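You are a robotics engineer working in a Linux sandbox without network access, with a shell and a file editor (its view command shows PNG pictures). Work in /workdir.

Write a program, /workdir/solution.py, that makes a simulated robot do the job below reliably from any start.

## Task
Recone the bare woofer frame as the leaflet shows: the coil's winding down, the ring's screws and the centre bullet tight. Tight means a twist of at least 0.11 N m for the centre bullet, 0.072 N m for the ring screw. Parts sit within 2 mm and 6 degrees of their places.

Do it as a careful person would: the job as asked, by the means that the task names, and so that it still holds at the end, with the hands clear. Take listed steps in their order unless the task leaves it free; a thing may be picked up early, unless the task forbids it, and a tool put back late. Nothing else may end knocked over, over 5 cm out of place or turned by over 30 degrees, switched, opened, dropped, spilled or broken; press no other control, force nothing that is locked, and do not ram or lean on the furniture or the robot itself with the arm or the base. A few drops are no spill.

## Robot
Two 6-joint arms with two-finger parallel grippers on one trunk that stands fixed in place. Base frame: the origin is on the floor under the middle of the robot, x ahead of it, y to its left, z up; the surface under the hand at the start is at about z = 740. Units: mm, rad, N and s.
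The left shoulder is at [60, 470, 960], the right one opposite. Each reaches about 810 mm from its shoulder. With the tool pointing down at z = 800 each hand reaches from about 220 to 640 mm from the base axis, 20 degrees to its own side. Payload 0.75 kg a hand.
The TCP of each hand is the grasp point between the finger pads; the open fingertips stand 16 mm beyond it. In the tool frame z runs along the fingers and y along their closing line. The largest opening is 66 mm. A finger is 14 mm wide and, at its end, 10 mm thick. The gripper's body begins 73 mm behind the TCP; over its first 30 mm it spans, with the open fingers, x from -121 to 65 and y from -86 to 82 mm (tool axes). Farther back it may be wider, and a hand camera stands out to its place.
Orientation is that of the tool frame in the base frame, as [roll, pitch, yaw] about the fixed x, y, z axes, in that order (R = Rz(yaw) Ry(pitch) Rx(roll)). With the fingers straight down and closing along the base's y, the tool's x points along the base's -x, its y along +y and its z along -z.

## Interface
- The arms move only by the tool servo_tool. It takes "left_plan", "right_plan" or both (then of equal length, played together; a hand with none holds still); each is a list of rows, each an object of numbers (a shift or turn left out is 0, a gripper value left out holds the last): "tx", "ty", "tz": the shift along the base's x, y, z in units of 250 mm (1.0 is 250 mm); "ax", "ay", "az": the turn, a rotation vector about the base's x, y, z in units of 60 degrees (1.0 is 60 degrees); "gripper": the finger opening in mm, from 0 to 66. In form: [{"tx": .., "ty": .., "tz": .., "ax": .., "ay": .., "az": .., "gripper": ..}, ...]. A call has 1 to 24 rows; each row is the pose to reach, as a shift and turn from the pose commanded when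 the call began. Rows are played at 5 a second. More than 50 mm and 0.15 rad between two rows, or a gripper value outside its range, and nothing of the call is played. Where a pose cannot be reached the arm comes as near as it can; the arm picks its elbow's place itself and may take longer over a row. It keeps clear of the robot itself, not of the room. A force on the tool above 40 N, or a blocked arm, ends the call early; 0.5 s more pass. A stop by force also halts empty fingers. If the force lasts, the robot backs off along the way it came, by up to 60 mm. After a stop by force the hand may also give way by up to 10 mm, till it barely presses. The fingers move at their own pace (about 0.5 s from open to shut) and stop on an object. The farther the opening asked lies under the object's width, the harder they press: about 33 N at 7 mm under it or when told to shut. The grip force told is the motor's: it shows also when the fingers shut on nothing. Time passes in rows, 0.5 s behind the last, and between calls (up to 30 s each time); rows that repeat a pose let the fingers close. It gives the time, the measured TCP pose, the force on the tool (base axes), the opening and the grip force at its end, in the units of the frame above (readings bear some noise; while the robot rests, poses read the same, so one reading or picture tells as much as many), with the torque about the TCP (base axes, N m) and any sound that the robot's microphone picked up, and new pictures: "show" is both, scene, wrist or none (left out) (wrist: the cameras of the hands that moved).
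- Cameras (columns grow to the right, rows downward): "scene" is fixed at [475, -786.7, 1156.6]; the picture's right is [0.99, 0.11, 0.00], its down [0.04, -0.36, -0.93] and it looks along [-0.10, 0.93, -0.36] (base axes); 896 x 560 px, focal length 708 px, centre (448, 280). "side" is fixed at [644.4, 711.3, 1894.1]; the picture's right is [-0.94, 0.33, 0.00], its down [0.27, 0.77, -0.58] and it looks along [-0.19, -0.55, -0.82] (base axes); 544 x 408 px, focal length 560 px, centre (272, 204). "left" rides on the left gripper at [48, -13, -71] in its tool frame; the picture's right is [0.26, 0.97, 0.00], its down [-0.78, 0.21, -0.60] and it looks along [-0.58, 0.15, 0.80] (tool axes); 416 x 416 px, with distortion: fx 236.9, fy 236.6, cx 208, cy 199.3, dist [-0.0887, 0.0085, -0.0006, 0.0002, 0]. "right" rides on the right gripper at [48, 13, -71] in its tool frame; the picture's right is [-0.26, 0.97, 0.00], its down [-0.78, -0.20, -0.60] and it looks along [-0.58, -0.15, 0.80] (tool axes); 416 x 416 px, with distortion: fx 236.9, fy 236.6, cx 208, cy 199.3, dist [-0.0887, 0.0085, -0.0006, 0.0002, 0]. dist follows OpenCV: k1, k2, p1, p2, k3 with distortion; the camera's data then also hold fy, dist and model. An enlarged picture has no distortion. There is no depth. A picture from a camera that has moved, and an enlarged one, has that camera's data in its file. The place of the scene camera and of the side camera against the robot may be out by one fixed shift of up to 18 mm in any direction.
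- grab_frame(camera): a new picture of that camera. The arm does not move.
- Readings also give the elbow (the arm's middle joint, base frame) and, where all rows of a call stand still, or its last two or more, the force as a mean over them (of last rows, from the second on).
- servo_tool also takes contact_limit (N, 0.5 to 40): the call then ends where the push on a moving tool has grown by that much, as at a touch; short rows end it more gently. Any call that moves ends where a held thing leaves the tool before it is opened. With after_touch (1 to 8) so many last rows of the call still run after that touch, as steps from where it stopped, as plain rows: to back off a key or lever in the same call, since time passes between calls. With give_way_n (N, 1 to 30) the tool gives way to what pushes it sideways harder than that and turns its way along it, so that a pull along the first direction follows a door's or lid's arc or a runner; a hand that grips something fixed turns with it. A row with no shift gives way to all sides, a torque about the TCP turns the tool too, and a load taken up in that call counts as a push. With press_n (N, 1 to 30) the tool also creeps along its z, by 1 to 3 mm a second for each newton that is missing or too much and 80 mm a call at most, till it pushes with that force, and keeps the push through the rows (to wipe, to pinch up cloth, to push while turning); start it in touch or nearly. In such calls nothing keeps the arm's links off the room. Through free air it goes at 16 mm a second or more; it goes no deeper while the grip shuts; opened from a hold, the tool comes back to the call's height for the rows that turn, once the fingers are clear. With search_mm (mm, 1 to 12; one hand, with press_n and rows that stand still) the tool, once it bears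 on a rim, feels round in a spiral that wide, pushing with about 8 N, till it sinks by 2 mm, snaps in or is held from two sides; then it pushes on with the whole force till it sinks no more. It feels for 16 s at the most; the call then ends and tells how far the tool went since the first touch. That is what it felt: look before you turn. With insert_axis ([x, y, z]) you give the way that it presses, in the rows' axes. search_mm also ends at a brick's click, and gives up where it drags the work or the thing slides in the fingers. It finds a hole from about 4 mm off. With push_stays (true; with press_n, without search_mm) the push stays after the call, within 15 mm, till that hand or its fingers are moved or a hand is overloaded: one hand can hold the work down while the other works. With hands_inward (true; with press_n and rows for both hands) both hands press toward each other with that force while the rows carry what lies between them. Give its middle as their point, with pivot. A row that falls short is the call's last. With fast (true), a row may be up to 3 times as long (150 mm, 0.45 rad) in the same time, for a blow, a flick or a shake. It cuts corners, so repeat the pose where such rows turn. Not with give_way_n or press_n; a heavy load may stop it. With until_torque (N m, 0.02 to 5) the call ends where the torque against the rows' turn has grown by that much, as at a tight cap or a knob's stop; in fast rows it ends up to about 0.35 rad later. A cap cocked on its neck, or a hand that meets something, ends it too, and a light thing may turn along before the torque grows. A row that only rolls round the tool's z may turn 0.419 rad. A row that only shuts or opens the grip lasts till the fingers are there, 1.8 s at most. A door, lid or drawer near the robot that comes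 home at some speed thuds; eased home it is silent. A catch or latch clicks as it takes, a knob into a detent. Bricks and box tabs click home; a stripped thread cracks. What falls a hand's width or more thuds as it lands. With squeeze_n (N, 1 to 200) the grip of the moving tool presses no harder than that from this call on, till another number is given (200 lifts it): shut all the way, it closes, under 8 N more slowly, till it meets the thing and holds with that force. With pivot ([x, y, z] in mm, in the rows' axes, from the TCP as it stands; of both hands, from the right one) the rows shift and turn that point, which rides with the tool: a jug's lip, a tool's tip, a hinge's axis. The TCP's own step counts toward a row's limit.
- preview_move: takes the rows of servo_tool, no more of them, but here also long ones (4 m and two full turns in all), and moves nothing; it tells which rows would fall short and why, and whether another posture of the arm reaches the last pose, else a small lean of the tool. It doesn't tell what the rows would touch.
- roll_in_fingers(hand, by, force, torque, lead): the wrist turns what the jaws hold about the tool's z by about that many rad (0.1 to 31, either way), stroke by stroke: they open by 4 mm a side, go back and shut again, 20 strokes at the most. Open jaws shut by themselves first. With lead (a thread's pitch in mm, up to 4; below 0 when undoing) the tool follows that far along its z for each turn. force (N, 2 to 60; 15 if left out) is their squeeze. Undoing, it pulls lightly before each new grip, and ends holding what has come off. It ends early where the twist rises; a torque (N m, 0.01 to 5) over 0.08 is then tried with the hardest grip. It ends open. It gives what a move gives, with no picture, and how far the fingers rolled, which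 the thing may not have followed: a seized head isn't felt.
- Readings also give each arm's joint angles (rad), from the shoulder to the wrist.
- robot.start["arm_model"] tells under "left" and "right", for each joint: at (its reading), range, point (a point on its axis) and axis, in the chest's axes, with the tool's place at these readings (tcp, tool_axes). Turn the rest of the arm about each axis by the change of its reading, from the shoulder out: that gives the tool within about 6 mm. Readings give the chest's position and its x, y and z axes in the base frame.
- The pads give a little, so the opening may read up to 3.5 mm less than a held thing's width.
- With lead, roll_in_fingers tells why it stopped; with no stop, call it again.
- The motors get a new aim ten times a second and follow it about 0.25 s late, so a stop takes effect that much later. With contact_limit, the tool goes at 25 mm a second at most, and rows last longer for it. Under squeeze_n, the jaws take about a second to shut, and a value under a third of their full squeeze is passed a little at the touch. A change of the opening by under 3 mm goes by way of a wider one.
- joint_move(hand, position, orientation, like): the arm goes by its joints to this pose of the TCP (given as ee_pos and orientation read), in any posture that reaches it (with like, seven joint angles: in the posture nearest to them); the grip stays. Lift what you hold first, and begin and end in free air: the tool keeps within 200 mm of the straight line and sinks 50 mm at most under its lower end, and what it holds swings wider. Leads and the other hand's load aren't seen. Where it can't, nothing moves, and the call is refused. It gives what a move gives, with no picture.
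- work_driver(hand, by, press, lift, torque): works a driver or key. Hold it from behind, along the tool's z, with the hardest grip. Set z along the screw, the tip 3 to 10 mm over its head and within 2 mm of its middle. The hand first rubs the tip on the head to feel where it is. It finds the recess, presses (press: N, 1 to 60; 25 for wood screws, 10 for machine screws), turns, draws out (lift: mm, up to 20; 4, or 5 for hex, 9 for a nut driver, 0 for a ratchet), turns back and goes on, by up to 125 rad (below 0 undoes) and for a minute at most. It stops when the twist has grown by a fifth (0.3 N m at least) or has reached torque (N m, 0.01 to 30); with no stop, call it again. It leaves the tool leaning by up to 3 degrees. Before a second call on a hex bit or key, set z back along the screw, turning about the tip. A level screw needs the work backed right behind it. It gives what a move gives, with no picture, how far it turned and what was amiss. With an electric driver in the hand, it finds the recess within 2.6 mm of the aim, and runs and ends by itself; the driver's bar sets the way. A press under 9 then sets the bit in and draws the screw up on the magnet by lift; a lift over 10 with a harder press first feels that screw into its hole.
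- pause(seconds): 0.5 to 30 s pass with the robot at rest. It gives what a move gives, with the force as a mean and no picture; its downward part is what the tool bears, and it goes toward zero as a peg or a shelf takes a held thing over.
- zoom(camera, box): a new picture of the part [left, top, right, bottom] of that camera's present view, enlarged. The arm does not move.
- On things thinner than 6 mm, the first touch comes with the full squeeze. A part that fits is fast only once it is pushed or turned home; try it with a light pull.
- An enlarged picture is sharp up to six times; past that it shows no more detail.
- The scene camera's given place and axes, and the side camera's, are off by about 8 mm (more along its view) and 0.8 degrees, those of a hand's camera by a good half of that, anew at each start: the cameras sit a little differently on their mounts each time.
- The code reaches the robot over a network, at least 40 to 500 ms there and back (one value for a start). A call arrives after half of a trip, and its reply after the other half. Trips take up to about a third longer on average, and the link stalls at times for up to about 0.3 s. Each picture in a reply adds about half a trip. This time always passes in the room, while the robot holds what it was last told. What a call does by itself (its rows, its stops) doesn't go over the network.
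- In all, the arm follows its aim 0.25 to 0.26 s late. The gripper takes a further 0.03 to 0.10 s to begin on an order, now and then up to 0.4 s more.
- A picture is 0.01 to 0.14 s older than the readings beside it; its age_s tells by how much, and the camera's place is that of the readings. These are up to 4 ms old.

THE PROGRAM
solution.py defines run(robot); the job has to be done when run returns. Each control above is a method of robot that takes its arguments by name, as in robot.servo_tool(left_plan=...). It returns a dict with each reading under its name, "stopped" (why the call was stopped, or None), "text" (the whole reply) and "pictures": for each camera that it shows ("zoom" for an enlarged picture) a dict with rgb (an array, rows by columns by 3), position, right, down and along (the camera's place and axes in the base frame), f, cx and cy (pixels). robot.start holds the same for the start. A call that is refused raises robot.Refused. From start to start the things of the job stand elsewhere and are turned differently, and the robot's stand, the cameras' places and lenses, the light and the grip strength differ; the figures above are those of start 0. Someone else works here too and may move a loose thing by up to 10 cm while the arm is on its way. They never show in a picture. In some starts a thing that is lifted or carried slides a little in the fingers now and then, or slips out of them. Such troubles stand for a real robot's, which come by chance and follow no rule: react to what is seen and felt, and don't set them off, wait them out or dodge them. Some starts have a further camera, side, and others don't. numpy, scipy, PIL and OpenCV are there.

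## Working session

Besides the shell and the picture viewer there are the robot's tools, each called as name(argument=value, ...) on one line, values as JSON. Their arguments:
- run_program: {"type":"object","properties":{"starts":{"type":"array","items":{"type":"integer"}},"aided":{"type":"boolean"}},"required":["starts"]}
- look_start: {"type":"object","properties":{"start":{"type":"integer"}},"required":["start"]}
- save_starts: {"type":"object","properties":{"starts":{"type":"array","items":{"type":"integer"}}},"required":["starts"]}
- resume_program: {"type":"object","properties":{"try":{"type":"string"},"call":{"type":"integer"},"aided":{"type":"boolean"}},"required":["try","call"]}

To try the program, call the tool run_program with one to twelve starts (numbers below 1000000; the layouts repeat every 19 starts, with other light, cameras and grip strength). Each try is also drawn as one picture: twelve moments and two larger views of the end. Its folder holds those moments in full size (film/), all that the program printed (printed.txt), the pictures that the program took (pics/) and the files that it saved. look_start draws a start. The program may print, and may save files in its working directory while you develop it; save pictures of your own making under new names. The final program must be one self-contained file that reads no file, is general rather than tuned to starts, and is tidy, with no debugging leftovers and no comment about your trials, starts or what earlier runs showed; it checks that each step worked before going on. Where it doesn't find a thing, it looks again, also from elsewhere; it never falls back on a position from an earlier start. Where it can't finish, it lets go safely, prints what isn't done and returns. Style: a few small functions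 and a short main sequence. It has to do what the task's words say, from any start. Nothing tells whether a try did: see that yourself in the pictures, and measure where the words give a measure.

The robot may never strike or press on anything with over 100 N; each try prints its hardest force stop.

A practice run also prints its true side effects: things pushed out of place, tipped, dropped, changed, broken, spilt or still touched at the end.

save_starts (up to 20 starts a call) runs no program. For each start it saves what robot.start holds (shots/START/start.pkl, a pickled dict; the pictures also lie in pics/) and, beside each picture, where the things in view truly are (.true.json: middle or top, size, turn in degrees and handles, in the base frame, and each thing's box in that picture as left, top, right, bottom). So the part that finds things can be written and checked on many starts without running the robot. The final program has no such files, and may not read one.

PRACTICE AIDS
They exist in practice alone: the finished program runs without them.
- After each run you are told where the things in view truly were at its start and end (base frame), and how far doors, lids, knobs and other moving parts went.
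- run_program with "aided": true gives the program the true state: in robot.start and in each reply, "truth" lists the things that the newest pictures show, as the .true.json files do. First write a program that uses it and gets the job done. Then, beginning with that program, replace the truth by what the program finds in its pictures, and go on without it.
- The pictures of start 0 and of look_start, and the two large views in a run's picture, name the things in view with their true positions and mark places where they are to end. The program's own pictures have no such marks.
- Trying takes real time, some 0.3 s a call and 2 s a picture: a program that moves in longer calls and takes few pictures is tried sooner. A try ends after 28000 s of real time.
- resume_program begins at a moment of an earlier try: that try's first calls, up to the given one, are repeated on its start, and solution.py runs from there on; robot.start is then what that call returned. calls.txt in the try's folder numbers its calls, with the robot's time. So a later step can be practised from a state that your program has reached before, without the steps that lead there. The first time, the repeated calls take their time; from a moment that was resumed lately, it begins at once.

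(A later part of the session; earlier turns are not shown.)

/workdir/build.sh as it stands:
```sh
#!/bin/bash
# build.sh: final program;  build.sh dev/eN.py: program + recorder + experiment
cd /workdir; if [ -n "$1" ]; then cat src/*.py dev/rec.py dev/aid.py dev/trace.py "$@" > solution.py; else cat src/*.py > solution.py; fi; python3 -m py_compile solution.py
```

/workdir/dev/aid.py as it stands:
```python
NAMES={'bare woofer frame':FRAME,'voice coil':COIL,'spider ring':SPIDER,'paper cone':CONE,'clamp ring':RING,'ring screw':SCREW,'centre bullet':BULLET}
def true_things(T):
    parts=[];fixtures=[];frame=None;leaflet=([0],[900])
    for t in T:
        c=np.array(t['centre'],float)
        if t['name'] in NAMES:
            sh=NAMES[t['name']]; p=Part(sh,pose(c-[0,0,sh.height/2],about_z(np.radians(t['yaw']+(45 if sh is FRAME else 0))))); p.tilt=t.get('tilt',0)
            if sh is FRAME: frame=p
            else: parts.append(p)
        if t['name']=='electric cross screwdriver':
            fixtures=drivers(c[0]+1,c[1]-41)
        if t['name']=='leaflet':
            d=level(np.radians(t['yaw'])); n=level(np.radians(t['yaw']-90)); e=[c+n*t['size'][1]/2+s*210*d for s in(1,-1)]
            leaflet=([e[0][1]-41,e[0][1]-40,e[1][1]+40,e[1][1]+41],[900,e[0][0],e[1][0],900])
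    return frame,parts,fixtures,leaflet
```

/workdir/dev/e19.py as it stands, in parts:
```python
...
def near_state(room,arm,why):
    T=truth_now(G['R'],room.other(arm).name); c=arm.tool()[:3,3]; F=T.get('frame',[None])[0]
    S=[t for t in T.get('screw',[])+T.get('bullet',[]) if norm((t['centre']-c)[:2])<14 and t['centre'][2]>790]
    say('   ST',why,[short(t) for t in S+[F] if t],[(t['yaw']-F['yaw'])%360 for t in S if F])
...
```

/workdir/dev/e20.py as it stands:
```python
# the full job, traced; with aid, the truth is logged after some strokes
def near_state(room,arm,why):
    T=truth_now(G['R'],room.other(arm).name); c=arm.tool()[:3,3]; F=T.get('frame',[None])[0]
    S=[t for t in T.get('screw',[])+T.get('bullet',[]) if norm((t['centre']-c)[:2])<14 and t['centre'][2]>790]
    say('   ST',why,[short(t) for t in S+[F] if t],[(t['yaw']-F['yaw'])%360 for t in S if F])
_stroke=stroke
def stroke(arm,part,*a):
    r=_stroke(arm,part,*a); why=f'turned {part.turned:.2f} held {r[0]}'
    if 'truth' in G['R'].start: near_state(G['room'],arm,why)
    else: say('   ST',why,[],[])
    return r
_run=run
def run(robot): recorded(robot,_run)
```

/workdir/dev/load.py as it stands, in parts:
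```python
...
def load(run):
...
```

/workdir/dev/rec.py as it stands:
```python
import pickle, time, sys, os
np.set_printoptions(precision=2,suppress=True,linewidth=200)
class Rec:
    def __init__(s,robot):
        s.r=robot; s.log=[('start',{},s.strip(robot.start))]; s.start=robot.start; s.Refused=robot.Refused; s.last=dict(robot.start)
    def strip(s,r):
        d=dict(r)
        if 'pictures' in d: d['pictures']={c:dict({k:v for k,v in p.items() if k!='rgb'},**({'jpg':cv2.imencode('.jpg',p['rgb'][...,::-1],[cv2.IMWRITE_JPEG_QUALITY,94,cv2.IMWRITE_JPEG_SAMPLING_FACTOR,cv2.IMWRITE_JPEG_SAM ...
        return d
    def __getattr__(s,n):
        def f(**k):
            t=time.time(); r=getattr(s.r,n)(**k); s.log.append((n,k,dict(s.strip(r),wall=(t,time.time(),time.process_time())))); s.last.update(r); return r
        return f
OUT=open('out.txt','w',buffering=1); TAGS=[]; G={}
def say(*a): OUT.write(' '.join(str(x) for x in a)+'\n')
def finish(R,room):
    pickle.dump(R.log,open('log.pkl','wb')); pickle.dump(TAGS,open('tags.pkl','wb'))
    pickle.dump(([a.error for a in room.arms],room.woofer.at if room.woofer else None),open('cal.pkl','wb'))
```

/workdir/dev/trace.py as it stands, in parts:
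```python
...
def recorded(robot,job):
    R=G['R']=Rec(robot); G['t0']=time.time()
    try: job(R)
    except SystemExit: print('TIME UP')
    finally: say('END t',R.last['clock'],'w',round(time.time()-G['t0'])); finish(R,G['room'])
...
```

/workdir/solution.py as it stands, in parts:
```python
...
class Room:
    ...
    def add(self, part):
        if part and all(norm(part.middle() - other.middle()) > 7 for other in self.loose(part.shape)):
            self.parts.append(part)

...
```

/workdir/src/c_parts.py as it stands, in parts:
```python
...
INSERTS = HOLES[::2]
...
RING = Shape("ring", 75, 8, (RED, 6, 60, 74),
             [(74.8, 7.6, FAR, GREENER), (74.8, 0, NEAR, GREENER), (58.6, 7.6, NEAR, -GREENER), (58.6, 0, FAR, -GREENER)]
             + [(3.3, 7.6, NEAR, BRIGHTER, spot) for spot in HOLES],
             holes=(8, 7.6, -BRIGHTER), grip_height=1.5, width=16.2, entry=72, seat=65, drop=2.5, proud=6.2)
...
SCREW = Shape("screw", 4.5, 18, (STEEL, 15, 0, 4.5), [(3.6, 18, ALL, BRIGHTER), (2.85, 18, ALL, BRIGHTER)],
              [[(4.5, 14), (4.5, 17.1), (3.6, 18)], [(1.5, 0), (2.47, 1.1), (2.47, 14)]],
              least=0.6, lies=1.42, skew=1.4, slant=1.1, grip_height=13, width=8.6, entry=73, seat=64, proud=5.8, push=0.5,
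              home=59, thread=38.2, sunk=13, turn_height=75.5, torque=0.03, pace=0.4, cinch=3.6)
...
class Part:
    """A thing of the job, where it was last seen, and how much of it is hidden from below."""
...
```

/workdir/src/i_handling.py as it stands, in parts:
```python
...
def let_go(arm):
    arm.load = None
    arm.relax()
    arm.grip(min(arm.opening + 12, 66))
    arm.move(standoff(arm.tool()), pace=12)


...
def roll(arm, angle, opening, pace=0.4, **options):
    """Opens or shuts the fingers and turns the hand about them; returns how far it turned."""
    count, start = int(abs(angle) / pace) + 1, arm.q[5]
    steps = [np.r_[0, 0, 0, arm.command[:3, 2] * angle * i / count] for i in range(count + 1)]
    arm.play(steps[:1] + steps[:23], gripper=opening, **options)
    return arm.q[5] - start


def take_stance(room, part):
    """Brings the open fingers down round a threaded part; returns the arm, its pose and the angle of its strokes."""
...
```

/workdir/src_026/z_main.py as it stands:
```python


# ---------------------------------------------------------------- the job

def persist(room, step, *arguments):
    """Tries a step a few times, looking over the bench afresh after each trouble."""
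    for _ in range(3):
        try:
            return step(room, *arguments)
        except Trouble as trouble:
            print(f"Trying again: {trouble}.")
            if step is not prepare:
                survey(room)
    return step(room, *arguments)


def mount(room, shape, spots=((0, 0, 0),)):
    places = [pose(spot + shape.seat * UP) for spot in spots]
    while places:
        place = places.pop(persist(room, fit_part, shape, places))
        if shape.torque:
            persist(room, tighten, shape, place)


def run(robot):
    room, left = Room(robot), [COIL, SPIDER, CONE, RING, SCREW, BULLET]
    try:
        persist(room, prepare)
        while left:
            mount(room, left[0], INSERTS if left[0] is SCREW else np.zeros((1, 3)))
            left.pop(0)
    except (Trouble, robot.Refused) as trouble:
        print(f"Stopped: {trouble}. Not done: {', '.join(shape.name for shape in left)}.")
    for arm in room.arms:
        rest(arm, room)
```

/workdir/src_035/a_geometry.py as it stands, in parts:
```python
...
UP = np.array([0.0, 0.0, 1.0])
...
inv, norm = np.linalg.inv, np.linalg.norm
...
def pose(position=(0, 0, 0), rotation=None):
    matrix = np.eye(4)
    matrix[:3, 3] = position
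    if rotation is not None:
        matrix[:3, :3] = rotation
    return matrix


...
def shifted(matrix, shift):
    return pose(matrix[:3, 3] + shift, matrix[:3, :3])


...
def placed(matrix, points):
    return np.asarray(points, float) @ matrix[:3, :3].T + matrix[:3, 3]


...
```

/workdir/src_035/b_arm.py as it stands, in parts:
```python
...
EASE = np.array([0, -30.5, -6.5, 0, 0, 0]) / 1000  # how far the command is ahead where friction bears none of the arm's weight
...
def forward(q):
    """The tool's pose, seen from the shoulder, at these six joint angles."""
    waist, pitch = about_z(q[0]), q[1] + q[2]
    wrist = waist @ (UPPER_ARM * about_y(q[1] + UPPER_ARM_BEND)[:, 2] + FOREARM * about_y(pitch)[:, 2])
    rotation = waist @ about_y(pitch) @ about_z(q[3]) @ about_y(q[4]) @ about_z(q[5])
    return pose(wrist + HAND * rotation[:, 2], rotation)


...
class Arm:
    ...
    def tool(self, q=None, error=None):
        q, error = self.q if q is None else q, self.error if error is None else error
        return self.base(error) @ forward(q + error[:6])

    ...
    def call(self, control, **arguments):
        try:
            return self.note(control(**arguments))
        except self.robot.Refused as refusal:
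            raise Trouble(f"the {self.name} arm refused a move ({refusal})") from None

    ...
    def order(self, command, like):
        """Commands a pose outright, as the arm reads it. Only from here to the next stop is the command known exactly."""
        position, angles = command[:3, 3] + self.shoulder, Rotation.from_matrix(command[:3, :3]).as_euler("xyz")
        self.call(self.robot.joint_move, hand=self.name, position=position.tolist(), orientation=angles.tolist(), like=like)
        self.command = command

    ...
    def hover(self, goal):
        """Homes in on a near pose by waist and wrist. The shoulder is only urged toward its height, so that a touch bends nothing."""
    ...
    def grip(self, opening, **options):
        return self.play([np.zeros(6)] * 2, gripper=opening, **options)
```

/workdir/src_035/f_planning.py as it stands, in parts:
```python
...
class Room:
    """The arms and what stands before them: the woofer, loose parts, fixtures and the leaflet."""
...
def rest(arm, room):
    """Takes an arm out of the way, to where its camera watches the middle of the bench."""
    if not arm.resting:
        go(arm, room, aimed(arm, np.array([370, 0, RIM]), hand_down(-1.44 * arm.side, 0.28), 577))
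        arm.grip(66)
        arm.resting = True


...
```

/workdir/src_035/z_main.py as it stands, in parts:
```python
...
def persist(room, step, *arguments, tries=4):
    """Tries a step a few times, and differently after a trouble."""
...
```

```bash
cd /workdir && cat > dev/q84.py <<'E'
# torque readings at the end of a stroke and at the next picture
import pickle,glob,sys,re,numpy as np
from scipy.spatial.transform import Rotation as Ro
out={}
for d in sorted(glob.glob('runs/033_start*')):
    L=pickle.load(open(d+'/log.pkl','rb')); cur=None; last=None
    for l in open(d+'/out.txt'):
        if l.startswith('> tighten'): cur='bullet' if 'bullet' in l else 'screw'
        if l.startswith('< take_stance'): arm=l.split()[2]
        m=re.match(r'\s+roll (\d+) (\S+) (\S+) (\{.*\}) tw (\S+) (STOP)?',l)
        if m:
            last=int(m[1])
            if float(m[2])<0:
                r=L[last][2]; z=Ro.from_euler('xyz',r[arm+'_orientation']).as_matrix()[:,2]; out.setdefault((cur,'back'),[]).append([np.dot(r[arm+'_moment'],z),0,0,0])
        m=re.match(r'\s+ST turned (\S+)',l)
        if m:
            a,b=L[last][2],L[last+1][2]
            if arm+'_moment' not in b: continue
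            z=Ro.from_euler('xyz',a[arm+'_orientation']).as_matrix()[:,2]; t=float(m[1])
            ph='free' if t<(33 if cur=='screw' else 22) else 'tight' if t>(39 if cur=='screw' else 24.5) else 'mid'
            out.setdefault((cur,ph),[]).append([np.dot(a[arm+'_moment'],z),np.dot(b[arm+'_moment'],z),b['clock']-a['clock'],1000*(b[arm+'_joint angles'][-1]-a[arm+'_joint angles'][-1])])
for k,v in sorted(out.items()): v=np.array(v); print(k,len(v),v.mean(0).round(3),v.std(0).round(3),np.percentile(v[:,0],[5,25,50,75,95]).round(2))
E
OMP_NUM_THREADS=1 python3 dev/q84.py
```

```text
('bullet', 'back') 76 [0.015 0.    0.    0.   ] [0.03 0.   0.   0.  ] [-0.03 -0.01  0.02  0.04  0.06]
('screw', 'back') 562 [0.012 0.    0.    0.   ] [0.037 0.    0.    0.   ] [-0.05 -0.02  0.01  0.04  0.07]
```

```bash
cd /workdir && cat > dev/e23.py <<'E'
# how tight do the fingers get a screw: ring and one screw only
def job(robot):
    room=Room(robot); R=robot
    try:
        persist(room,prepare)
        persist(room,fill,RING,[pose(RING.seat*UP)],tries=3)
        places=[pose(spot+SCREW.seat*UP) for spot in INSERTS]
        places.sort(key=lambda place: min(norm(placed(room.woofer.at, place[:3, 3]) - arm.shoulder) for arm in room.arms))
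        persist(room,fill,SCREW,places[:1],tries=3)
        part=Part(SCREW,places[0]); arm,tool,sweep=take_stance(room,part); angle=arm.q[5]
        def tw(): return float(np.array(arm.reply[arm.name+'_moment'])@arm.tool()[:3,2])
        def go(tag,by,squeeze,pace=.4,rest=False,**k):
            arm.hover(shifted(tool,min(part.turned/SCREW.thread,1)*-5*UP))
            arm.grip(0,squeeze_n=squeeze)
            if squeeze<100: arm.grip(0)
            f=arm.reply[arm.name+'_finger_force']; r=roll(arm,by,0,pace,**k); st=bool(arm.reply['stopped']); part.turned+=r; t=[tw()]; q=[arm.q[5]]; o=arm.opening
            if rest:
                for _ in range(2): arm.call(R.pause,seconds=.5); t.append(tw()); q.append(arm.q[5])
            near_state(room,arm,f'X {tag} sq {squeeze} f {f} pace {pace} {k} r {r:.2f} {"STOP"*st} open {o} tipz {placed(arm.tool(),[0,0,16])[2]:.1f} tw {np.round(t,2)} dq {np.round(1000*np.diff(q),1)}')
            if st: arm.order(forward(arm.q+EASE*.5),arm.angles)
            roll(arm,angle-arm.q[5],SCREW.width+6)
        for i in range(int(33/sweep)): go('run',sweep,200,rest=i>6)
        for i in range(4): go('weak',sweep,3,rest=True)
        for sq in(6,10,14,19,200,200):
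            for i in range(2): go('ramp',2.4,sq,rest=True)
        for i in range(2): go('fast',3.3,200,1.15,rest=True,fast=True)
        for T in(.2,.15,.11,.08,.05,.02): go('stop',2.4,200,until_torque=T)
        for T in(.15,.08,.02): go('slow',1.0,200,.05,until_torque=T)
        go('again',sweep,200,rest=True)
        for T in(.072,.12,.2):
            arm.hover(shifted(tool,-5*UP))
            arm.call(R.roll_in_fingers,hand=arm.name,by=2.0,force=40,torque=T,lead=.8); near_state(room,arm,f'X rif {T}')
            arm.order(forward(np.r_[arm.q[:5],angle]+EASE*.5),arm.angles)
        let_go(arm)
    except Trouble as t: print('Stopped',t)
    for arm in room.arms: rest(arm,room)
def run(robot): recorded(robot,job)
E
./build.sh dev/e23.py; grep -n "def fill" -A16 src/z_main.py; grep -n "def missing" -B2 -A6 src/*.py
```

```text
27:def fill(room, shape, places):
28-    """Brings parts of this shape to the places in the woofer."""
29-    for _ in range(3 * len(places) + 1):
30-        if room.missing(shape):
31-            gather(room, shape, places)
32-        strike_off(room, shape, places)
33-        if not places:
34-            return
35-        if not room.loose(shape):
36-            raise Trouble(f"the {shape.name} is not to be seen")
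37-        carry(room, room.loose(shape), places)
38-    raise Trouble(f"the {shape.name} does not get to its place")
39-
40-
41-def mount(room, shape):
42-    places = [pose(spot + shape.seat * UP) for spot in (INSERTS if shape is SCREW else np.zeros((1, 3)))]
43-    persist(room, fill, shape, list(places), tries=5 + len(places))
src/f_planning.py-49-        return [part for part in self.parts if part.shape is shape]
src/f_planning.py-50-
src/f_planning.py:51:    def missing(self, shape):
src/f_planning.py-52-        return self.wanted.count(shape) - len(self.loose(shape))
src/f_planning.py-53-
src/f_planning.py-54-    def add(self, part):
src/f_planning.py-55-        if part and all(norm(part.middle() - other.middle()) > 7 for other in self.loose(part.shape)):
src/f_planning.py-56-            self.parts.append(part)
src/f_planning.py-57-
```

run_program(starts=[64,75,77,81,89,95], aided=true)

```text
start 64: the program crashed; ended at 391 s after 207 calls; force stops 0; side effects: wf screw1 is still touched; picture: runs/036_start64/film.png
truly, at the start (base frame, mm): bare woofer frame middle [351.0, -48.0, 776.0], turned 91.0 degrees; voice coil middle [491.0, 69.0, 760.0], turned -23.0 degrees; spider ring middle [335.0, 230.0, 754.0], turned -90.0 degrees; paper cone middle [475.0, 180.0, 762.0], turned -90.0 degrees; clamp ring middle [401.0, -321.0, 744.0], turned -98.0 degrees; centre bullet middle [480.0, -94.0, 777.0], turned 9.0 degrees; ring screw middle [294.0, 117.0, 749.0], turned -154.0 degrees; ring screw middle [358.0, -189.0, 749.0], turned -5.0 degrees; ring screw middle [381.0, 98.0, 749.0], turned -101.0 degrees; ring screw middle [567.0, 175.0, 749.0], turned -47.0 degrees; electric cross screwdriver middle [549.0, -248.0, 899.0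], turned -90.0 degrees; way bar (green end pushed in: it drives in; red: o middle [544.0, -248.0, 848.0], slid to 5.0 (shut -5.0, open 5.0); electric cross screwdriver shaft middle [550.0, -248.0, 795.0], turned to -0.0 degrees (shut 0.0, open 360.0); cross screwdriver middle [550.0, -334.0, 841.0], turned -90.0 degrees
truly, at the end (base frame, mm): bare woofer frame middle [351.0, -48.0, 776.0], turned 91.0 degrees; voice coil middle [491.0, 69.0, 760.0], turned -23.0 degrees; spider ring middle [335.0, 230.0, 754.0], turned -90.0 degrees; paper cone middle [475.0, 180.0, 762.0], turned -90.0 degrees; clamp ring middle [351.0, -48.0, 809.0], turned -89.0 degrees; centre bullet middle [480.0, -94.0, 777.0], turned 9.0 degrees; ring screw middle [294.0, 117.0, 749.0], turned -154.0 degrees; ring screw middle [304.0, -96.0, 813.0], turned 130.0 degrees; ring screw middle [381.0, 98.0, 749.0], turned -101.0 degrees; ring screw middle [567.0, 175.0, 749.0], turned -47.0 degrees; way bar (green end pushed in: it drives in; red: o middle [544.0, -248.0, 848.0], slid to 5.0 (shut -5.0, open 5.0); electric cross screwdriver shaft middle [550.0, -248.0, 795.0], turned to -0.0 degrees (shut 0.0, open 360.0); electric cross screwdriver middle [549.0, -248.0, 899.0], turned -90.0 degrees; cross screwdriver middle [550.0, -334.0, 841.0], turned -90.0 degrees
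truly, parts that move: way bar (green end pushed in: it drives in; red: o slides from -5 (shut) to 5 (open) mm: 5 at the start, 5 to 5 on the way, 5 at the end; electric cross screwdriver shaft turns from 0 (shut) to 360 (open) degrees: -0 at the start, -0 to -0 on the way, -0 at the end
Traceback (most recent call last):
  File "solution.py", line 1565, in run
    def run(robot): recorded(robot,job)
                    ~~~~~~~~^^^^^^^^^^^
  File "solution.py", line 1522, in recorded
    try: job(R)
         ~~~^^^
  File "solution.py", line 1550, in job
    for i in range(int(33/sweep)): go('run',sweep,200,rest=i>6)
                                   ~~^^^^^^^^^^^^^^^^^^^^^^^^^^
  File "solution.py", line 1547, in go
    near_state(room,arm,f'X {tag} sq {squeeze} f {f} pace {pace} {k} r {r:.2f} {"STOP"*st} open {o} tipz {placed(arm.tool(),[0,0,16])[2]:.1f} tw {np.round(t,2)} dq {np.round(1000*np.diff(q),1)}')
    ^^^^^^^^^^
NameError: name 'near_state' is not defined

start 75: the program crashed; ended at 396 s after 221 calls; force stops 0; side effects: wf screw1 is still touched; picture: runs/036_start75/film.png
truly, at the start (base frame, mm): bare woofer frame middle [359.0, 1.0, 776.0], turned -8.0 degrees; voice coil middle [561.0, 212.0, 760.0], turned -88.0 degrees; spider ring middle [341.0, 283.0, 754.0], turned -87.0 degrees; paper cone middle [471.0, 342.0, 754.0], turned -158.0 degrees; clamp ring middle [401.0, -202.0, 744.0], turned 178.0 degrees; centre bullet middle [432.0, 125.0, 777.0], turned -166.0 degrees; ring screw middle [405.0, 162.0, 749.0], turned 47.0 degrees; ring screw middle [308.0, 127.0, 749.0], turned 90.0 degrees; ring screw middle [511.0, 55.0, 749.0], turned -39.0 degrees; ring screw middle [494.0, -23.0, 749.0], turned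 -9.0 degrees; electric cross screwdriver middle [549.0, -198.0, 899.0], turned -90.0 degrees; way bar (green end pushed in: it drives in; red: o middle [544.0, -198.0, 848.0], slid to 5.0 (shut -5.0, open 5.0); cross screwdriver middle [550.0, -284.0, 841.0], turned -90.0 degrees; leaflet middle [726.0, 179.0, 873.0], turned -88.0 degrees
truly, at the end (base frame, mm): bare woofer frame middle [360.0, 0.0, 776.0], turned -8.0 degrees; voice coil middle [561.0, 212.0, 760.0], turned -88.0 degrees; spider ring middle [341.0, 283.0, 754.0], turned -87.0 degrees; paper cone middle [471.0, 342.0, 754.0], turned -158.0 degrees; clamp ring middle [360.0, 0.0, 809.0], turned -143.0 degrees; centre bullet middle [432.0, 125.0, 777.0], turned -166.0 degrees; ring screw middle [405.0, 162.0, 749.0], turned 47.0 degrees; ring screw middle [319.0, 54.0, 812.0], turned -127.0 degrees; ring screw middle [511.0, 55.0, 749.0], turned -39.0 degrees; ring screw middle [494.0, -23.0, 749.0], turned -9.0 degrees; way bar (green end pushed in: it drives in; red: o middle [544.0, -198.0, 848.0], slid to 5.0 (shut -5.0, open 5.0); electric cross screwdriver shaft middle [550.0, -198.0, 795.0], turned to -0.0 degrees (shut 0.0, open 360.0); electric cross screwdriver middle [549.0, -198.0, 899.0], turned -90.0 degrees; cross screwdriver middle [550.0, -284.0, 841.0], turned -90.0 degrees; scrap tray middle [420.0, -540.0, 754.0], turned -90.0 degrees; leaflet middle [726.0, 179.0, 873.0], turned -88.0 degrees
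truly, parts that move: way bar (green end pushed in: it drives in; red: o slides from -5 (shut) to 5 (open) mm: 5 at the start, 5 to 5 on the way, 5 at the end; electric cross screwdriver shaft turns from 0 (shut) to 360 (open) degrees: -0 at the start, -0 to -0 on the way, -0 at the end
Traceback (most recent call last):
  File "solution.py", line 1565, in run
    def run(robot): recorded(robot,job)
                    ~~~~~~~~^^^^^^^^^^^
  File "solution.py", line 1522, in recorded
    try: job(R)
         ~~~^^^
  File "solution.py", line 1550, in job
    for i in range(int(33/sweep)): go('run',sweep,200,rest=i>6)
                                   ~~^^^^^^^^^^^^^^^^^^^^^^^^^^
  File "solution.py", line 1547, in go
    near_state(room,arm,f'X {tag} sq {squeeze} f {f} pace {pace} {k} r {r:.2f} {"STOP"*st} open {o} tipz {placed(arm.tool(),[0,0,16])[2]:.1f} tw {np.round(t,2)} dq {np.round(1000*np.diff(q),1)}')
    ^^^^^^^^^^
NameError: name 'near_state' is not defined

start 77: the program crashed; ended at 373 s after 208 calls; force stops 0; side effects: wf screw2 is still touched; picture: runs/036_start77/film.png
truly, at the start (base frame, mm): bare woofer frame middle [359.0, 81.0, 776.0], turned -102.0 degrees; voice coil middle [403.0, 203.0, 760.0], turned -100.0 degrees; spider ring middle [338.0, 323.0, 754.0], turned -87.0 degrees; paper cone middle [495.0, 355.0, 754.0], turned -139.0 degrees; clamp ring middle [392.0, -195.0, 744.0], turned 4.0 degrees; centre bullet middle [504.0, -91.0, 777.0], turned -97.0 degrees; ring screw middle [574.0, 85.0, 749.0], turned -17.0 degrees; ring screw middle [382.0, -83.0, 749.0], turned 5.0 degrees; ring screw middle [560.0, 216.0, 749.0], turned -150.0 degrees; ring screw middle [494.0, 101.0, 749.0], turned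 118.0 degrees; electric cross screwdriver middle [549.0, -148.0, 899.0], turned -90.0 degrees; way bar (green end pushed in: it drives in; red: o middle [544.0, -148.0, 848.0], slid to 5.0 (shut -5.0, open 5.0); cross screwdriver middle [550.0, -234.0, 841.0], turned -90.0 degrees; electric cross screwdriver shaft middle [550.0, -148.0, 795.0], turned to -0.0 degrees (shut 0.0, open 360.0)
truly, at the end (base frame, mm): bare woofer frame middle [358.0, 82.0, 776.0], turned -101.0 degrees; voice coil middle [403.0, 203.0, 760.0], turned -100.0 degrees; spider ring middle [338.0, 323.0, 754.0], turned -87.0 degrees; paper cone middle [495.0, 355.0, 754.0], turned -139.0 degrees; clamp ring middle [358.0, 82.0, 809.0], turned 124.0 degrees; centre bullet middle [504.0, -91.0, 777.0], turned -97.0 degrees; ring screw middle [574.0, 85.0, 749.0], turned -17.0 degrees; ring screw middle [382.0, -83.0, 749.0], turned 5.0 degrees; ring screw middle [321.0, 138.0, 812.0], turned -10.0 degrees; ring screw middle [494.0, 101.0, 749.0], turned 118.0 degrees; way bar (green end pushed in: it drives in; red: o middle [544.0, -148.0, 848.0], slid to 5.0 (shut -5.0, open 5.0); electric cross screwdriver shaft middle [550.0, -148.0, 795.0], turned to -0.0 degrees (shut 0.0, open 360.0); electric cross screwdriver middle [549.0, -148.0, 899.0], turned -90.0 degrees; scrap tray middle [420.0, -490.0, 754.0], turned -90.0 degrees; cross screwdriver middle [550.0, -234.0, 841.0], turned -90.0 degrees; leaflet middle [746.0, 225.0, 873.0], turned -84.0 degrees
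truly, parts that move: way bar (green end pushed in: it drives in; red: o slides from -5 (shut) to 5 (open) mm: 5 at the start, 5 to 5 on the way, 5 at the end; electric cross screwdriver shaft turns from 0 (shut) to 360 (open) degrees: -0 at the start, -0 to -0 on the way, -0 at the end
Traceback (most recent call last):
  File "solution.py", line 1565, in run
    def run(robot): recorded(robot,job)
                    ~~~~~~~~^^^^^^^^^^^
  File "solution.py", line 1522, in recorded
    try: job(R)
         ~~~^^^
  File "solution.py", line 1550, in job
    for i in range(int(33/sweep)): go('run',sweep,200,rest=i>6)
                                   ~~^^^^^^^^^^^^^^^^^^^^^^^^^^
  File "solution.py", line 1547, in go
    near_state(room,arm,f'X {tag} sq {squeeze} f {f} pace {pace} {k} r {r:.2f} {"STOP"*st} open {o} tipz {placed(arm.tool(),[0,0,16])[2]:.1f} tw {np.round(t,2)} dq {np.round(1000*np.diff(q),1)}')
    ^^^^^^^^^^
NameError: name 'near_state' is not defined

start 81: the program crashed; ended at 472 s after 271 calls; force stops 0; side effects: wf screw0 is still touched; picture: runs/036_start81/film.png
truly, at the start (base frame, mm): bare woofer frame middle [373.0, 53.0, 776.0], turned -94.0 degrees; voice coil middle [492.0, 117.0, 760.0], turned 159.0 degrees; spider ring middle [333.0, 283.0, 754.0], turned -95.0 degrees; paper cone middle [475.0, 230.0, 762.0], turned -90.0 degrees; clamp ring middle [377.0, -219.0, 744.0], turned -133.0 degrees; centre bullet middle [570.0, 113.0, 777.0], turned -121.0 degrees; ring screw middle [314.0, -57.0, 749.0], turned -1.0 degrees; ring screw middle [558.0, 57.0, 749.0], turned 14.0 degrees; ring screw middle [483.0, -17.0, 749.0], turned 89.0 degrees; ring screw middle [462.0, -52.0, 749.0], turned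 172.0 degrees; electric cross screwdriver middle [549.0, -198.0, 899.0], turned -90.0 degrees; way bar (green end pushed in: it drives in; red: o middle [544.0, -198.0, 848.0], slid to 5.0 (shut -5.0, open 5.0); cross screwdriver middle [550.0, -284.0, 841.0], turned -90.0 degrees; electric cross screwdriver shaft middle [550.0, -198.0, 795.0], turned to -0.0 degrees (shut 0.0, open 360.0); leaflet middle [759.0, 161.0, 873.0], turned -73.0 degrees
truly, at the end (base frame, mm): bare woofer frame middle [371.0, 54.0, 776.0], turned -93.0 degrees; voice coil middle [492.0, 117.0, 760.0], turned 159.0 degrees; spider ring middle [333.0, 283.0, 754.0], turned -95.0 degrees; paper cone middle [475.0, 230.0, 762.0], turned -90.0 degrees; clamp ring middle [371.0, 54.0, 809.0], turned -93.0 degrees; centre bullet middle [570.0, 113.0, 777.0], turned -121.0 degrees; ring screw middle [326.0, 105.0, 813.0], turned 155.0 degrees; ring screw middle [558.0, 57.0, 749.0], turned 14.0 degrees; ring screw middle [483.0, -17.0, 749.0], turned 89.0 degrees; ring screw middle [462.0, -52.0, 749.0], turned 172.0 degrees; way bar (green end pushed in: it drives in; red: o middle [544.0, -198.0, 848.0], slid to 5.0 (shut -5.0, open 5.0); electric cross screwdriver shaft middle [550.0, -198.0, 795.0], turned to -0.0 degrees (shut 0.0, open 360.0); electric cross screwdriver middle [549.0, -198.0, 899.0], turned -90.0 degrees; scrap tray middle [420.0, -540.0, 754.0], turned -90.0 degrees; cross screwdriver middle [550.0, -284.0, 841.0], turned -90.0 degrees; leaflet middle [759.0, 161.0, 873.0], turned -73.0 degrees
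truly, parts that move: way bar (green end pushed in: it drives in; red: o slides from -5 (shut) to 5 (open) mm: 5 at the start, 5 to 5 on the way, 5 at the end; electric cross screwdriver shaft turns from 0 (shut) to 360 (open) degrees: -0 at the start, -0 to -0 on the way, -0 at the end
Trying again: the ring is no longer under the hand.
Traceback (most recent call last):
  File "solution.py", line 1565, in run
    def run(robot): recorded(robot,job)
                    ~~~~~~~~^^^^^^^^^^^
  File "solution.py", line 1522, in recorded
    try: job(R)
         ~~~^^^
  File "solution.py", line 1550, in job
    for i in range(int(33/sweep)): go('run',sweep,200,rest=i>6)
                                   ~~^^^^^^^^^^^^^^^^^^^^^^^^^^
  File "solution.py", line 1547, in go
    near_state(room,arm,f'X {tag} sq {squeeze} f {f} pace {pace} {k} r {r:.2f} {"STOP"*st} open {o} tipz {placed(arm.tool(),[0,0,16])[2]:.1f} tw {np.round(t,2)} dq {np.round(1000*np.diff(q),1)}')
    ^^^^^^^^^^
NameError: name 'near_state' is not defined

start 89: the program crashed; ended at 440 s after 212 calls; force stops 0; side effects: wf screw1 is still touched; picture: runs/036_start89/film.png
truly, at the start (base frame, mm): bare woofer frame middle [385.0, -21.0, 776.0], turned 176.0 degrees; voice coil middle [347.0, 102.0, 760.0], turned 55.0 degrees; spider ring middle [339.0, 224.0, 754.0], turned -90.0 degrees; paper cone middle [486.0, 230.0, 758.0], turned 47.0 degrees; clamp ring middle [347.0, -225.0, 744.0], turned -92.0 degrees; centre bullet middle [620.0, 26.0, 777.0], turned -109.0 degrees; ring screw middle [445.0, -221.0, 749.0], turned 169.0 degrees; ring screw middle [313.0, -125.0, 749.0], turned -25.0 degrees; ring screw middle [587.0, -164.0, 749.0], turned -161.0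 degrees; ring screw middle [617.0, 97.0, 749.0], turned -43.0 degrees; electric cross screwdriver middle [549.0, -247.0, 899.0], turned -90.0 degrees; way bar (green end pushed in: it drives in; red: o middle [544.0, -247.0, 848.0], slid to 5.0 (shut -5.0, open 5.0); cross screwdriver middle [550.0, -334.0, 841.0], turned -90.0 degrees; electric cross screwdriver shaft middle [550.0, -247.0, 795.0], turned to -0.0 degrees (shut 0.0, open 360.0)
truly, at the end (base frame, mm): bare woofer frame middle [386.0, -20.0, 776.0], turned 175.0 degrees; voice coil middle [347.0, 102.0, 760.0], turned 55.0 degrees; spider ring middle [339.0, 224.0, 754.0], turned -90.0 degrees; paper cone middle [486.0, 230.0, 758.0], turned 47.0 degrees; clamp ring middle [386.0, -20.0, 809.0], turned -94.0 degrees; centre bullet middle [620.0, 26.0, 777.0], turned -109.0 degrees; ring screw middle [445.0, -221.0, 749.0], turned 169.0 degrees; ring screw middle [334.0, -64.0, 813.0], turned 141.0 degrees; ring screw middle [587.0, -164.0, 749.0], turned -161.0 degrees; ring screw middle [617.0, 97.0, 749.0], turned -43.0 degrees; way bar (green end pushed in: it drives in; red: o middle [544.0, -247.0, 848.0], slid to 5.0 (shut -5.0, open 5.0); electric cross screwdriver shaft middle [550.0, -247.0, 795.0], turned to -0.0 degrees (shut 0.0, open 360.0); electric cross screwdriver middle [549.0, -247.0, 899.0], turned -90.0 degrees; cross screwdriver middle [550.0, -334.0, 841.0], turned -90.0 degrees; leaflet middle [782.0, 10.0, 873.0], turned -99.0 degrees
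truly, parts that move: way bar (green end pushed in: it drives in; red: o slides from -5 (shut) to 5 (open) mm: 5 at the start, 5 to 5 on the way, 5 at the end; electric cross screwdriver shaft turns from 0 (shut) to 360 (open) degrees: -0 at the start, -0 to -0 on the way, -0 at the end
Traceback (most recent call last):
  File "solution.py", line 1565, in run
    def run(robot): recorded(robot,job)
                    ~~~~~~~~^^^^^^^^^^^
  File "solution.py", line 1522, in recorded
    try: job(R)
         ~~~^^^
  File "solution.py", line 1550, in job
    for i in range(int(33/sweep)): go('run',sweep,200,rest=i>6)
                                   ~~^^^^^^^^^^^^^^^^^^^^^^^^^^
  File "solution.py", line 1547, in go
    near_state(room,arm,f'X {tag} sq {squeeze} f {f} pace {pace} {k} r {r:.2f} {"STOP"*st} open {o} tipz {placed(arm.tool(),[0,0,16])[2]:.1f} tw {np.round(t,2)} dq {np.round(1000*np.diff(q),1)}')
    ^^^^^^^^^^
NameError: name 'near_state' is not defined

start 95: the program crashed; ended at 364 s after 211 calls; force stops 0; side effects: wf screw0 is still touched; picture: runs/036_start95/film.png
truly, at the start (base frame, mm): bare woofer frame middle [360.0, -36.0, 776.0], turned -84.0 degrees; voice coil middle [370.0, 335.0, 760.0], turned 162.0 degrees; spider ring middle [331.0, 232.0, 754.0], turned -90.0 degrees; paper cone middle [497.0, 289.0, 754.0], turned -97.0 degrees; clamp ring middle [356.0, -215.0, 744.0], turned -88.0 degrees; centre bullet middle [605.0, -184.0, 777.0], turned -32.0 degrees; ring screw middle [470.0, -179.0, 749.0], turned -28.0 degrees; ring screw middle [520.0, 70.0, 749.0], turned -96.0 degrees; ring screw middle [472.0, -54.0, 749.0], turned 24.0 degrees; ring screw middle [468.0, -250.0, 749.0], turned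 -104.0 degrees; electric cross screwdriver middle [549.0, -247.0, 899.0], turned -90.0 degrees; way bar (green end pushed in: it drives in; red: o middle [544.0, -247.0, 848.0], slid to 5.0 (shut -5.0, open 5.0); cross screwdriver middle [550.0, -334.0, 841.0], turned -90.0 degrees
truly, at the end (base frame, mm): bare woofer frame middle [359.0, -38.0, 776.0], turned -84.0 degrees; voice coil middle [370.0, 335.0, 760.0], turned 162.0 degrees; spider ring middle [331.0, 232.0, 754.0], turned -90.0 degrees; paper cone middle [497.0, 289.0, 754.0], turned -97.0 degrees; clamp ring middle [358.0, -38.0, 809.0], turned -84.0 degrees; centre bullet middle [605.0, -184.0, 777.0], turned -32.0 degrees; ring screw middle [316.0, -91.0, 812.0], turned 51.0 degrees; ring screw middle [520.0, 70.0, 749.0], turned -96.0 degrees; ring screw middle [472.0, -54.0, 749.0], turned 24.0 degrees; ring screw middle [468.0, -250.0, 749.0], turned -104.0 degrees; way bar (green end pushed in: it drives in; red: o middle [544.0, -247.0, 848.0], slid to 5.0 (shut -5.0, open 5.0); electric cross screwdriver middle [549.0, -247.0, 899.0], turned -90.0 degrees; cross screwdriver middle [550.0, -334.0, 841.0], turned -90.0 degrees
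truly, parts that move: way bar (green end pushed in: it drives in; red: o slides from -5 (shut) to 5 (open) mm: 5 at the start, 5 to 5 on the way, 5 at the end; electric cross screwdriver shaft turns from 0 (shut) to 360 (open) degrees: -0 at the start, -0 to -0 on the way, -0 at the end
Traceback (most recent call last):
  File "solution.py", line 1565, in run
    def run(robot): recorded(robot,job)
                    ~~~~~~~~^^^^^^^^^^^
  File "solution.py", line 1522, in recorded
    try: job(R)
         ~~~^^^
  File "solution.py", line 1550, in job
    for i in range(int(33/sweep)): go('run',sweep,200,rest=i>6)
                                   ~~^^^^^^^^^^^^^^^^^^^^^^^^^^
  File "solution.py", line 1547, in go
    near_state(room,arm,f'X {tag} sq {squeeze} f {f} pace {pace} {k} r {r:.2f} {"STOP"*st} open {o} tipz {placed(arm.tool(),[0,0,16])[2]:.1f} tw {np.round(t,2)} dq {np.round(1000*np.diff(q),1)}')
    ^^^^^^^^^^
NameError: name 'near_state' is not defined
```

```bash
cd /workdir && sed -n 2,5p dev/e20.py > /tmp/ns.py && cat /tmp/ns.py dev/e23.py > /tmp/e23.py && cp /tmp/e23.py dev/e23.py && ./build.sh dev/e23.py && cat > dev/names.py <<'E'
import ast,builtins,sys
t=ast.parse(open('solution.py').read()); d=set(dir(builtins))
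for n in ast.walk(t):
    if isinstance(n,ast.Name) and not isinstance(n.ctx,ast.Load): d.add(n.id)
    if isinstance(n,(ast.FunctionDef,ast.ClassDef)): d.add(n.name)
    if isinstance(n,ast.arg): d.add(n.arg)
    if isinstance(n,ast.alias): d.add((n.asname or n.name).split('.')[0])
    if isinstance(n,ast.ExceptHandler) and n.name: d.add(n.name)
print('undefined',{n.id for n in ast.walk(t) if isinstance(n,ast.Name)}-d)
E
python3 dev/names.py; tail -5 runs/036_start77/out.txt
```

```text
undefined set()
< take_stance left z 815.5 sweep 3.6 span 427 tilt 0
      h 206 1 [ 0.34  0.52 -0.39] -> [ 0.23  0.02 -0.5 ] 0.3 [  0. -17.   7.   2.  -6.]
    grip 207 7.8 32.7
    roll 208 3.6 3.585 {} tw -0.01  [317.72 138.89 814.7 ] [ 8.1 -9.5 -0.2] 7.8
END t 372.6 w 627
```

```bash
cd /workdir && python3 - <<'E'
s=open('dev/e23.py').read()
s=s.replace("        def go(tag,by,squeeze,pace=.4,rest=False,**k):\n","        def go(*a,**k):\n            try: go1(*a,**k)\n            except Trouble as t: say('X failed',a,t); roll(arm,angle-arm.q[5],SCREW.width+6)\n        def go1(tag,by,squeeze,pace=.4,rest=False,**k):\n")
open('dev/e23.py','w').write(s)
E
./build.sh dev/e23.py && python3 dev/names.py && sed -n 14,24p dev/e23.py
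```

```text
undefined set()
        part=Part(SCREW,places[0]); arm,tool,sweep=take_stance(room,part); angle=arm.q[5]
        def tw(): return float(np.array(arm.reply[arm.name+'_moment'])@arm.tool()[:3,2])
        def go(*a,**k):
            try: go1(*a,**k)
            except Trouble as t: say('X failed',a,t); roll(arm,angle-arm.q[5],SCREW.width+6)
        def go1(tag,by,squeeze,pace=.4,rest=False,**k):
            arm.hover(shifted(tool,min(part.turned/SCREW.thread,1)*-5*UP))
            arm.grip(0,squeeze_n=squeeze)
            if squeeze<100: arm.grip(0)
            f=arm.reply[arm.name+'_finger_force']; r=roll(arm,by,0,pace,**k); st=bool(arm.reply['stopped']); part.turned+=r; t=[tw()]; q=[arm.q[5]]; o=arm.opening
            if rest:
```

run_program(starts=[64,75,77,95], aided=true)

```text
start 64: the program ran to its end; ended at 847 s after 490 calls; force stops 0; side effects: none; picture: runs/037_start64/film.png
truly, at the start (base frame, mm): bare woofer frame middle [351.0, -48.0, 776.0], turned 91.0 degrees; voice coil middle [491.0, 69.0, 760.0], turned -23.0 degrees; spider ring middle [335.0, 230.0, 754.0], turned -90.0 degrees; paper cone middle [475.0, 180.0, 762.0], turned -90.0 degrees; clamp ring middle [401.0, -321.0, 744.0], turned -98.0 degrees; centre bullet middle [480.0, -94.0, 777.0], turned 9.0 degrees; ring screw middle [294.0, 117.0, 749.0], turned -154.0 degrees; ring screw middle [358.0, -189.0, 749.0], turned -5.0 degrees; ring screw middle [381.0, 98.0, 749.0], turned -101.0 degrees; ring screw middle [567.0, 175.0, 749.0], turned -47.0 degrees; electric cross screwdriver middle [549.0, -248.0, 899.0], turned -90.0 degrees; way bar (green end pushed in: it drives in; red: o middle [544.0, -248.0, 848.0], slid to 5.0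 (shut -5.0, open 5.0); electric cross screwdriver shaft middle [550.0, -248.0, 795.0], turned to -0.0 degrees (shut 0.0, open 360.0); cross screwdriver middle [550.0, -334.0, 841.0], turned -90.0 degrees
truly, at the end (base frame, mm): bare woofer frame middle [348.0, -48.0, 776.0], turned 91.0 degrees; voice coil middle [491.0, 69.0, 760.0], turned -23.0 degrees; spider ring middle [335.0, 230.0, 754.0], turned -90.0 degrees; paper cone middle [475.0, 180.0, 762.0], turned -90.0 degrees; clamp ring middle [348.0, -49.0, 809.0], turned -89.0 degrees; centre bullet middle [480.0, -94.0, 777.0], turned 9.0 degrees; ring screw middle [294.0, 117.0, 749.0], turned -154.0 degrees; ring screw middle [301.0, -97.0, 808.0], turned -96.0 degrees; ring screw middle [381.0, 98.0, 749.0], turned -101.0 degrees; ring screw middle [567.0, 175.0, 749.0], turned -47.0 degrees; cross screwdriver middle [550.0, -334.0, 841.0], turned -90.0 degrees; electric cross screwdriver middle [549.0, -248.0, 899.0], turned -90.0 degrees; way bar (green end pushed in: it drives in; red: o middle [544.0, -248.0, 848.0], slid to 5.0 (shut -5.0, open 5.0); scrap tray middle [420.0, -590.0, 754.0], turned -90.0 degrees; electric cross screwdriver shaft middle [550.0, -248.0, 795.0], turned to -0.0 degrees (shut 0.0, open 360.0)
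truly, parts that move: way bar (green end pushed in: it drives in; red: o slides from -5 (shut) to 5 (open) mm: 5 at the start, 5 to 5 on the way, 5 at the end; electric cross screwdriver shaft turns from 0 (shut) to 360 (open) degrees: -0 at the start, -0 to -0 on the way, -0 at the end

start 75: the program ran to its end; ended at 720 s after 336 calls; force stops 0; side effects: none; picture: runs/037_start75/film.png
truly, at the start (base frame, mm): bare woofer frame middle [359.0, 1.0, 776.0], turned -8.0 degrees; voice coil middle [561.0, 212.0, 760.0], turned -88.0 degrees; spider ring middle [341.0, 283.0, 754.0], turned -87.0 degrees; paper cone middle [471.0, 342.0, 754.0], turned -158.0 degrees; clamp ring middle [401.0, -202.0, 744.0], turned 178.0 degrees; centre bullet middle [432.0, 125.0, 777.0], turned -166.0 degrees; ring screw middle [405.0, 162.0, 749.0], turned 47.0 degrees; ring screw middle [308.0, 127.0, 749.0], turned 90.0 degrees; ring screw middle [511.0, 55.0, 749.0], turned -39.0 degrees; ring screw middle [494.0, -23.0, 749.0], turned -9.0 degrees; electric cross screwdriver middle [549.0, -198.0, 899.0], turned -90.0 degrees; way bar (green end pushed in: it drives in; red: o middle [544.0, -198.0, 848.0], slid to 5.0 (shut -5.0, open 5.0); cross screwdriver middle [550.0, -284.0, 841.0], turned -90.0 degrees; leaflet middle [726.0, 179.0, 873.0], turned -88.0 degrees
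truly, at the end (base frame, mm): bare woofer frame middle [410.0, 77.0, 776.0], turned -28.0 degrees; voice coil middle [561.0, 212.0, 760.0], turned -88.0 degrees; spider ring middle [341.0, 283.0, 754.0], turned -87.0 degrees; paper cone middle [471.0, 342.0, 754.0], turned -158.0 degrees; clamp ring middle [342.0, -33.0, 744.0], turned 58.0 degrees; centre bullet middle [462.0, 148.0, 751.0], turned 128.0 degrees; ring screw middle [405.0, 162.0, 749.0], turned 47.0 degrees; ring screw middle [308.0, 127.0, 749.0], turned 90.0 degrees; ring screw middle [511.0, 55.0, 749.0], turned -39.0 degrees; ring screw middle [494.0, -23.0, 749.0], turned -9.0 degrees; cross screwdriver middle [550.0, -284.0, 841.0], turned -90.0 degrees; scrap tray middle [420.0, -540.0, 754.0], turned -90.0 degrees; electric cross screwdriver middle [549.0, -198.0, 899.0], turned -90.0 degrees
truly, parts that move: way bar (green end pushed in: it drives in; red: o slides from -5 (shut) to 5 (open) mm: 5 at the start, 5 to 5 on the way, 5 at the end; electric cross screwdriver shaft turns from 0 (shut) to 360 (open) degrees: -0 at the start, -0 to -0 on the way, -0 at the end
Trying again: the ring is not as it was.
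Trying again: the ring is not to be seen.
Stopped the ring is not to be seen

start 77: the program ran to its end; ended at 812 s after 486 calls; force stops 0; side effects: none; picture: runs/037_start77/film.png
truly, at the start (base frame, mm): bare woofer frame middle [359.0, 81.0, 776.0], turned -102.0 degrees; voice coil middle [403.0, 203.0, 760.0], turned -100.0 degrees; spider ring middle [338.0, 323.0, 754.0], turned -87.0 degrees; paper cone middle [495.0, 355.0, 754.0], turned -139.0 degrees; clamp ring middle [392.0, -195.0, 744.0], turned 4.0 degrees; centre bullet middle [504.0, -91.0, 777.0], turned -97.0 degrees; ring screw middle [574.0, 85.0, 749.0], turned -17.0 degrees; ring screw middle [382.0, -83.0, 749.0], turned 5.0 degrees; ring screw middle [560.0, 216.0, 749.0], turned -150.0 degrees; ring screw middle [494.0, 101.0, 749.0], turned 118.0 degrees; electric cross screwdriver middle [549.0, -148.0, 899.0], turned -90.0 degrees; way bar (green end pushed in: it drives in; red: o middle [544.0, -148.0, 848.0], slid to 5.0 (shut -5.0, open 5.0); cross screwdriver middle [550.0, -234.0, 841.0], turned -90.0 degrees; electric cross screwdriver shaft middle [550.0, -148.0, 795.0], turned to -0.0 degrees (shut 0.0, open 360.0)
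truly, at the end (base frame, mm): bare woofer frame middle [359.0, 81.0, 776.0], turned -102.0 degrees; voice coil middle [403.0, 203.0, 760.0], turned -100.0 degrees; spider ring middle [338.0, 323.0, 754.0], turned -87.0 degrees; paper cone middle [495.0, 355.0, 754.0], turned -139.0 degrees; clamp ring middle [359.0, 81.0, 809.0], turned 123.0 degrees; centre bullet middle [504.0, -91.0, 777.0], turned -97.0 degrees; ring screw middle [574.0, 85.0, 749.0], turned -17.0 degrees; ring screw middle [382.0, -83.0, 749.0], turned 5.0 degrees; ring screw middle [322.0, 138.0, 808.0], turned 70.0 degrees; ring screw middle [494.0, 101.0, 749.0], turned 118.0 degrees; scrap tray middle [420.0, -490.0, 754.0], turned -90.0 degrees; cross screwdriver middle [550.0, -234.0, 841.0], turned -90.0 degrees; electric cross screwdriver middle [549.0, -148.0, 899.0], turned -90.0 degrees; mini-speaker body middle [380.0, -680.0, 767.0], turned -90.0 degrees; way bar (green end pushed in: it drives in; red: o middle [544.0, -148.0, 848.0], slid to 5.0 (shut -5.0, open 5.0)
truly, parts that move: way bar (green end pushed in: it drives in; red: o slides from -5 (shut) to 5 (open) mm: 5 at the start, 5 to 5 on the way, 5 at the end; electric cross screwdriver shaft turns from 0 (shut) to 360 (open) degrees: -0 at the start, -0 to -0 on the way, -0 at the end

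start 95: the program ran to its end; ended at 805 s after 483 calls; force stops 0; side effects: none; picture: runs/037_start95/film.png
truly, at the start (base frame, mm): bare woofer frame middle [360.0, -36.0, 776.0], turned -84.0 degrees; voice coil middle [370.0, 335.0, 760.0], turned 162.0 degrees; spider ring middle [331.0, 232.0, 754.0], turned -90.0 degrees; paper cone middle [497.0, 289.0, 754.0], turned -97.0 degrees; clamp ring middle [356.0, -215.0, 744.0], turned -88.0 degrees; centre bullet middle [605.0, -184.0, 777.0], turned -32.0 degrees; ring screw middle [470.0, -179.0, 749.0], turned -28.0 degrees; ring screw middle [520.0, 70.0, 749.0], turned -96.0 degrees; ring screw middle [472.0, -54.0, 749.0], turned 24.0 degrees; ring screw middle [468.0, -250.0, 749.0], turned -104.0 degrees; electric cross screwdriver middle [549.0, -247.0, 899.0], turned -90.0 degrees; way bar (green end pushed in: it drives in; red: o middle [544.0, -247.0, 848.0], slid to 5.0 (shut -5.0, open 5.0); cross screwdriver middle [550.0, -334.0, 841.0], turned -90.0 degrees
truly, at the end (base frame, mm): bare woofer frame middle [361.0, -36.0, 776.0], turned -84.0 degrees; voice coil middle [370.0, 335.0, 760.0], turned 162.0 degrees; spider ring middle [331.0, 232.0, 754.0], turned -90.0 degrees; paper cone middle [497.0, 289.0, 754.0], turned -97.0 degrees; clamp ring middle [360.0, -36.0, 809.0], turned -84.0 degrees; centre bullet middle [605.0, -184.0, 777.0], turned -32.0 degrees; ring screw middle [318.0, -89.0, 808.0], turned -161.0 degrees; ring screw middle [520.0, 70.0, 749.0], turned -96.0 degrees; ring screw middle [472.0, -54.0, 749.0], turned 24.0 degrees; ring screw middle [468.0, -250.0, 749.0], turned -104.0 degrees; cross screwdriver middle [550.0,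 -334.0, 841.0], turned -90.0 degrees; electric cross screwdriver middle [549.0, -247.0, 899.0], turned -90.0 degrees; scrap tray middle [420.0, -590.0, 754.0], turned -90.0 degrees; way bar (green end pushed in: it drives in; red: o middle [544.0, -247.0, 848.0], slid to 5.0 (shut -5.0, open 5.0); electric cross screwdriver shaft middle [550.0, -247.0, 795.0], turned to -0.0 degrees (shut 0.0, open 360.0)
truly, parts that move: way bar (green end pushed in: it drives in; red: o slides from -5 (shut) to 5 (open) mm: 5 at the start, 5 to 5 on the way, 5 at the end; electric cross screwdriver shaft turns from 0 (shut) to 360 (open) degrees: -0 at the start, -0 to -0 on the way, -0 at the end
```

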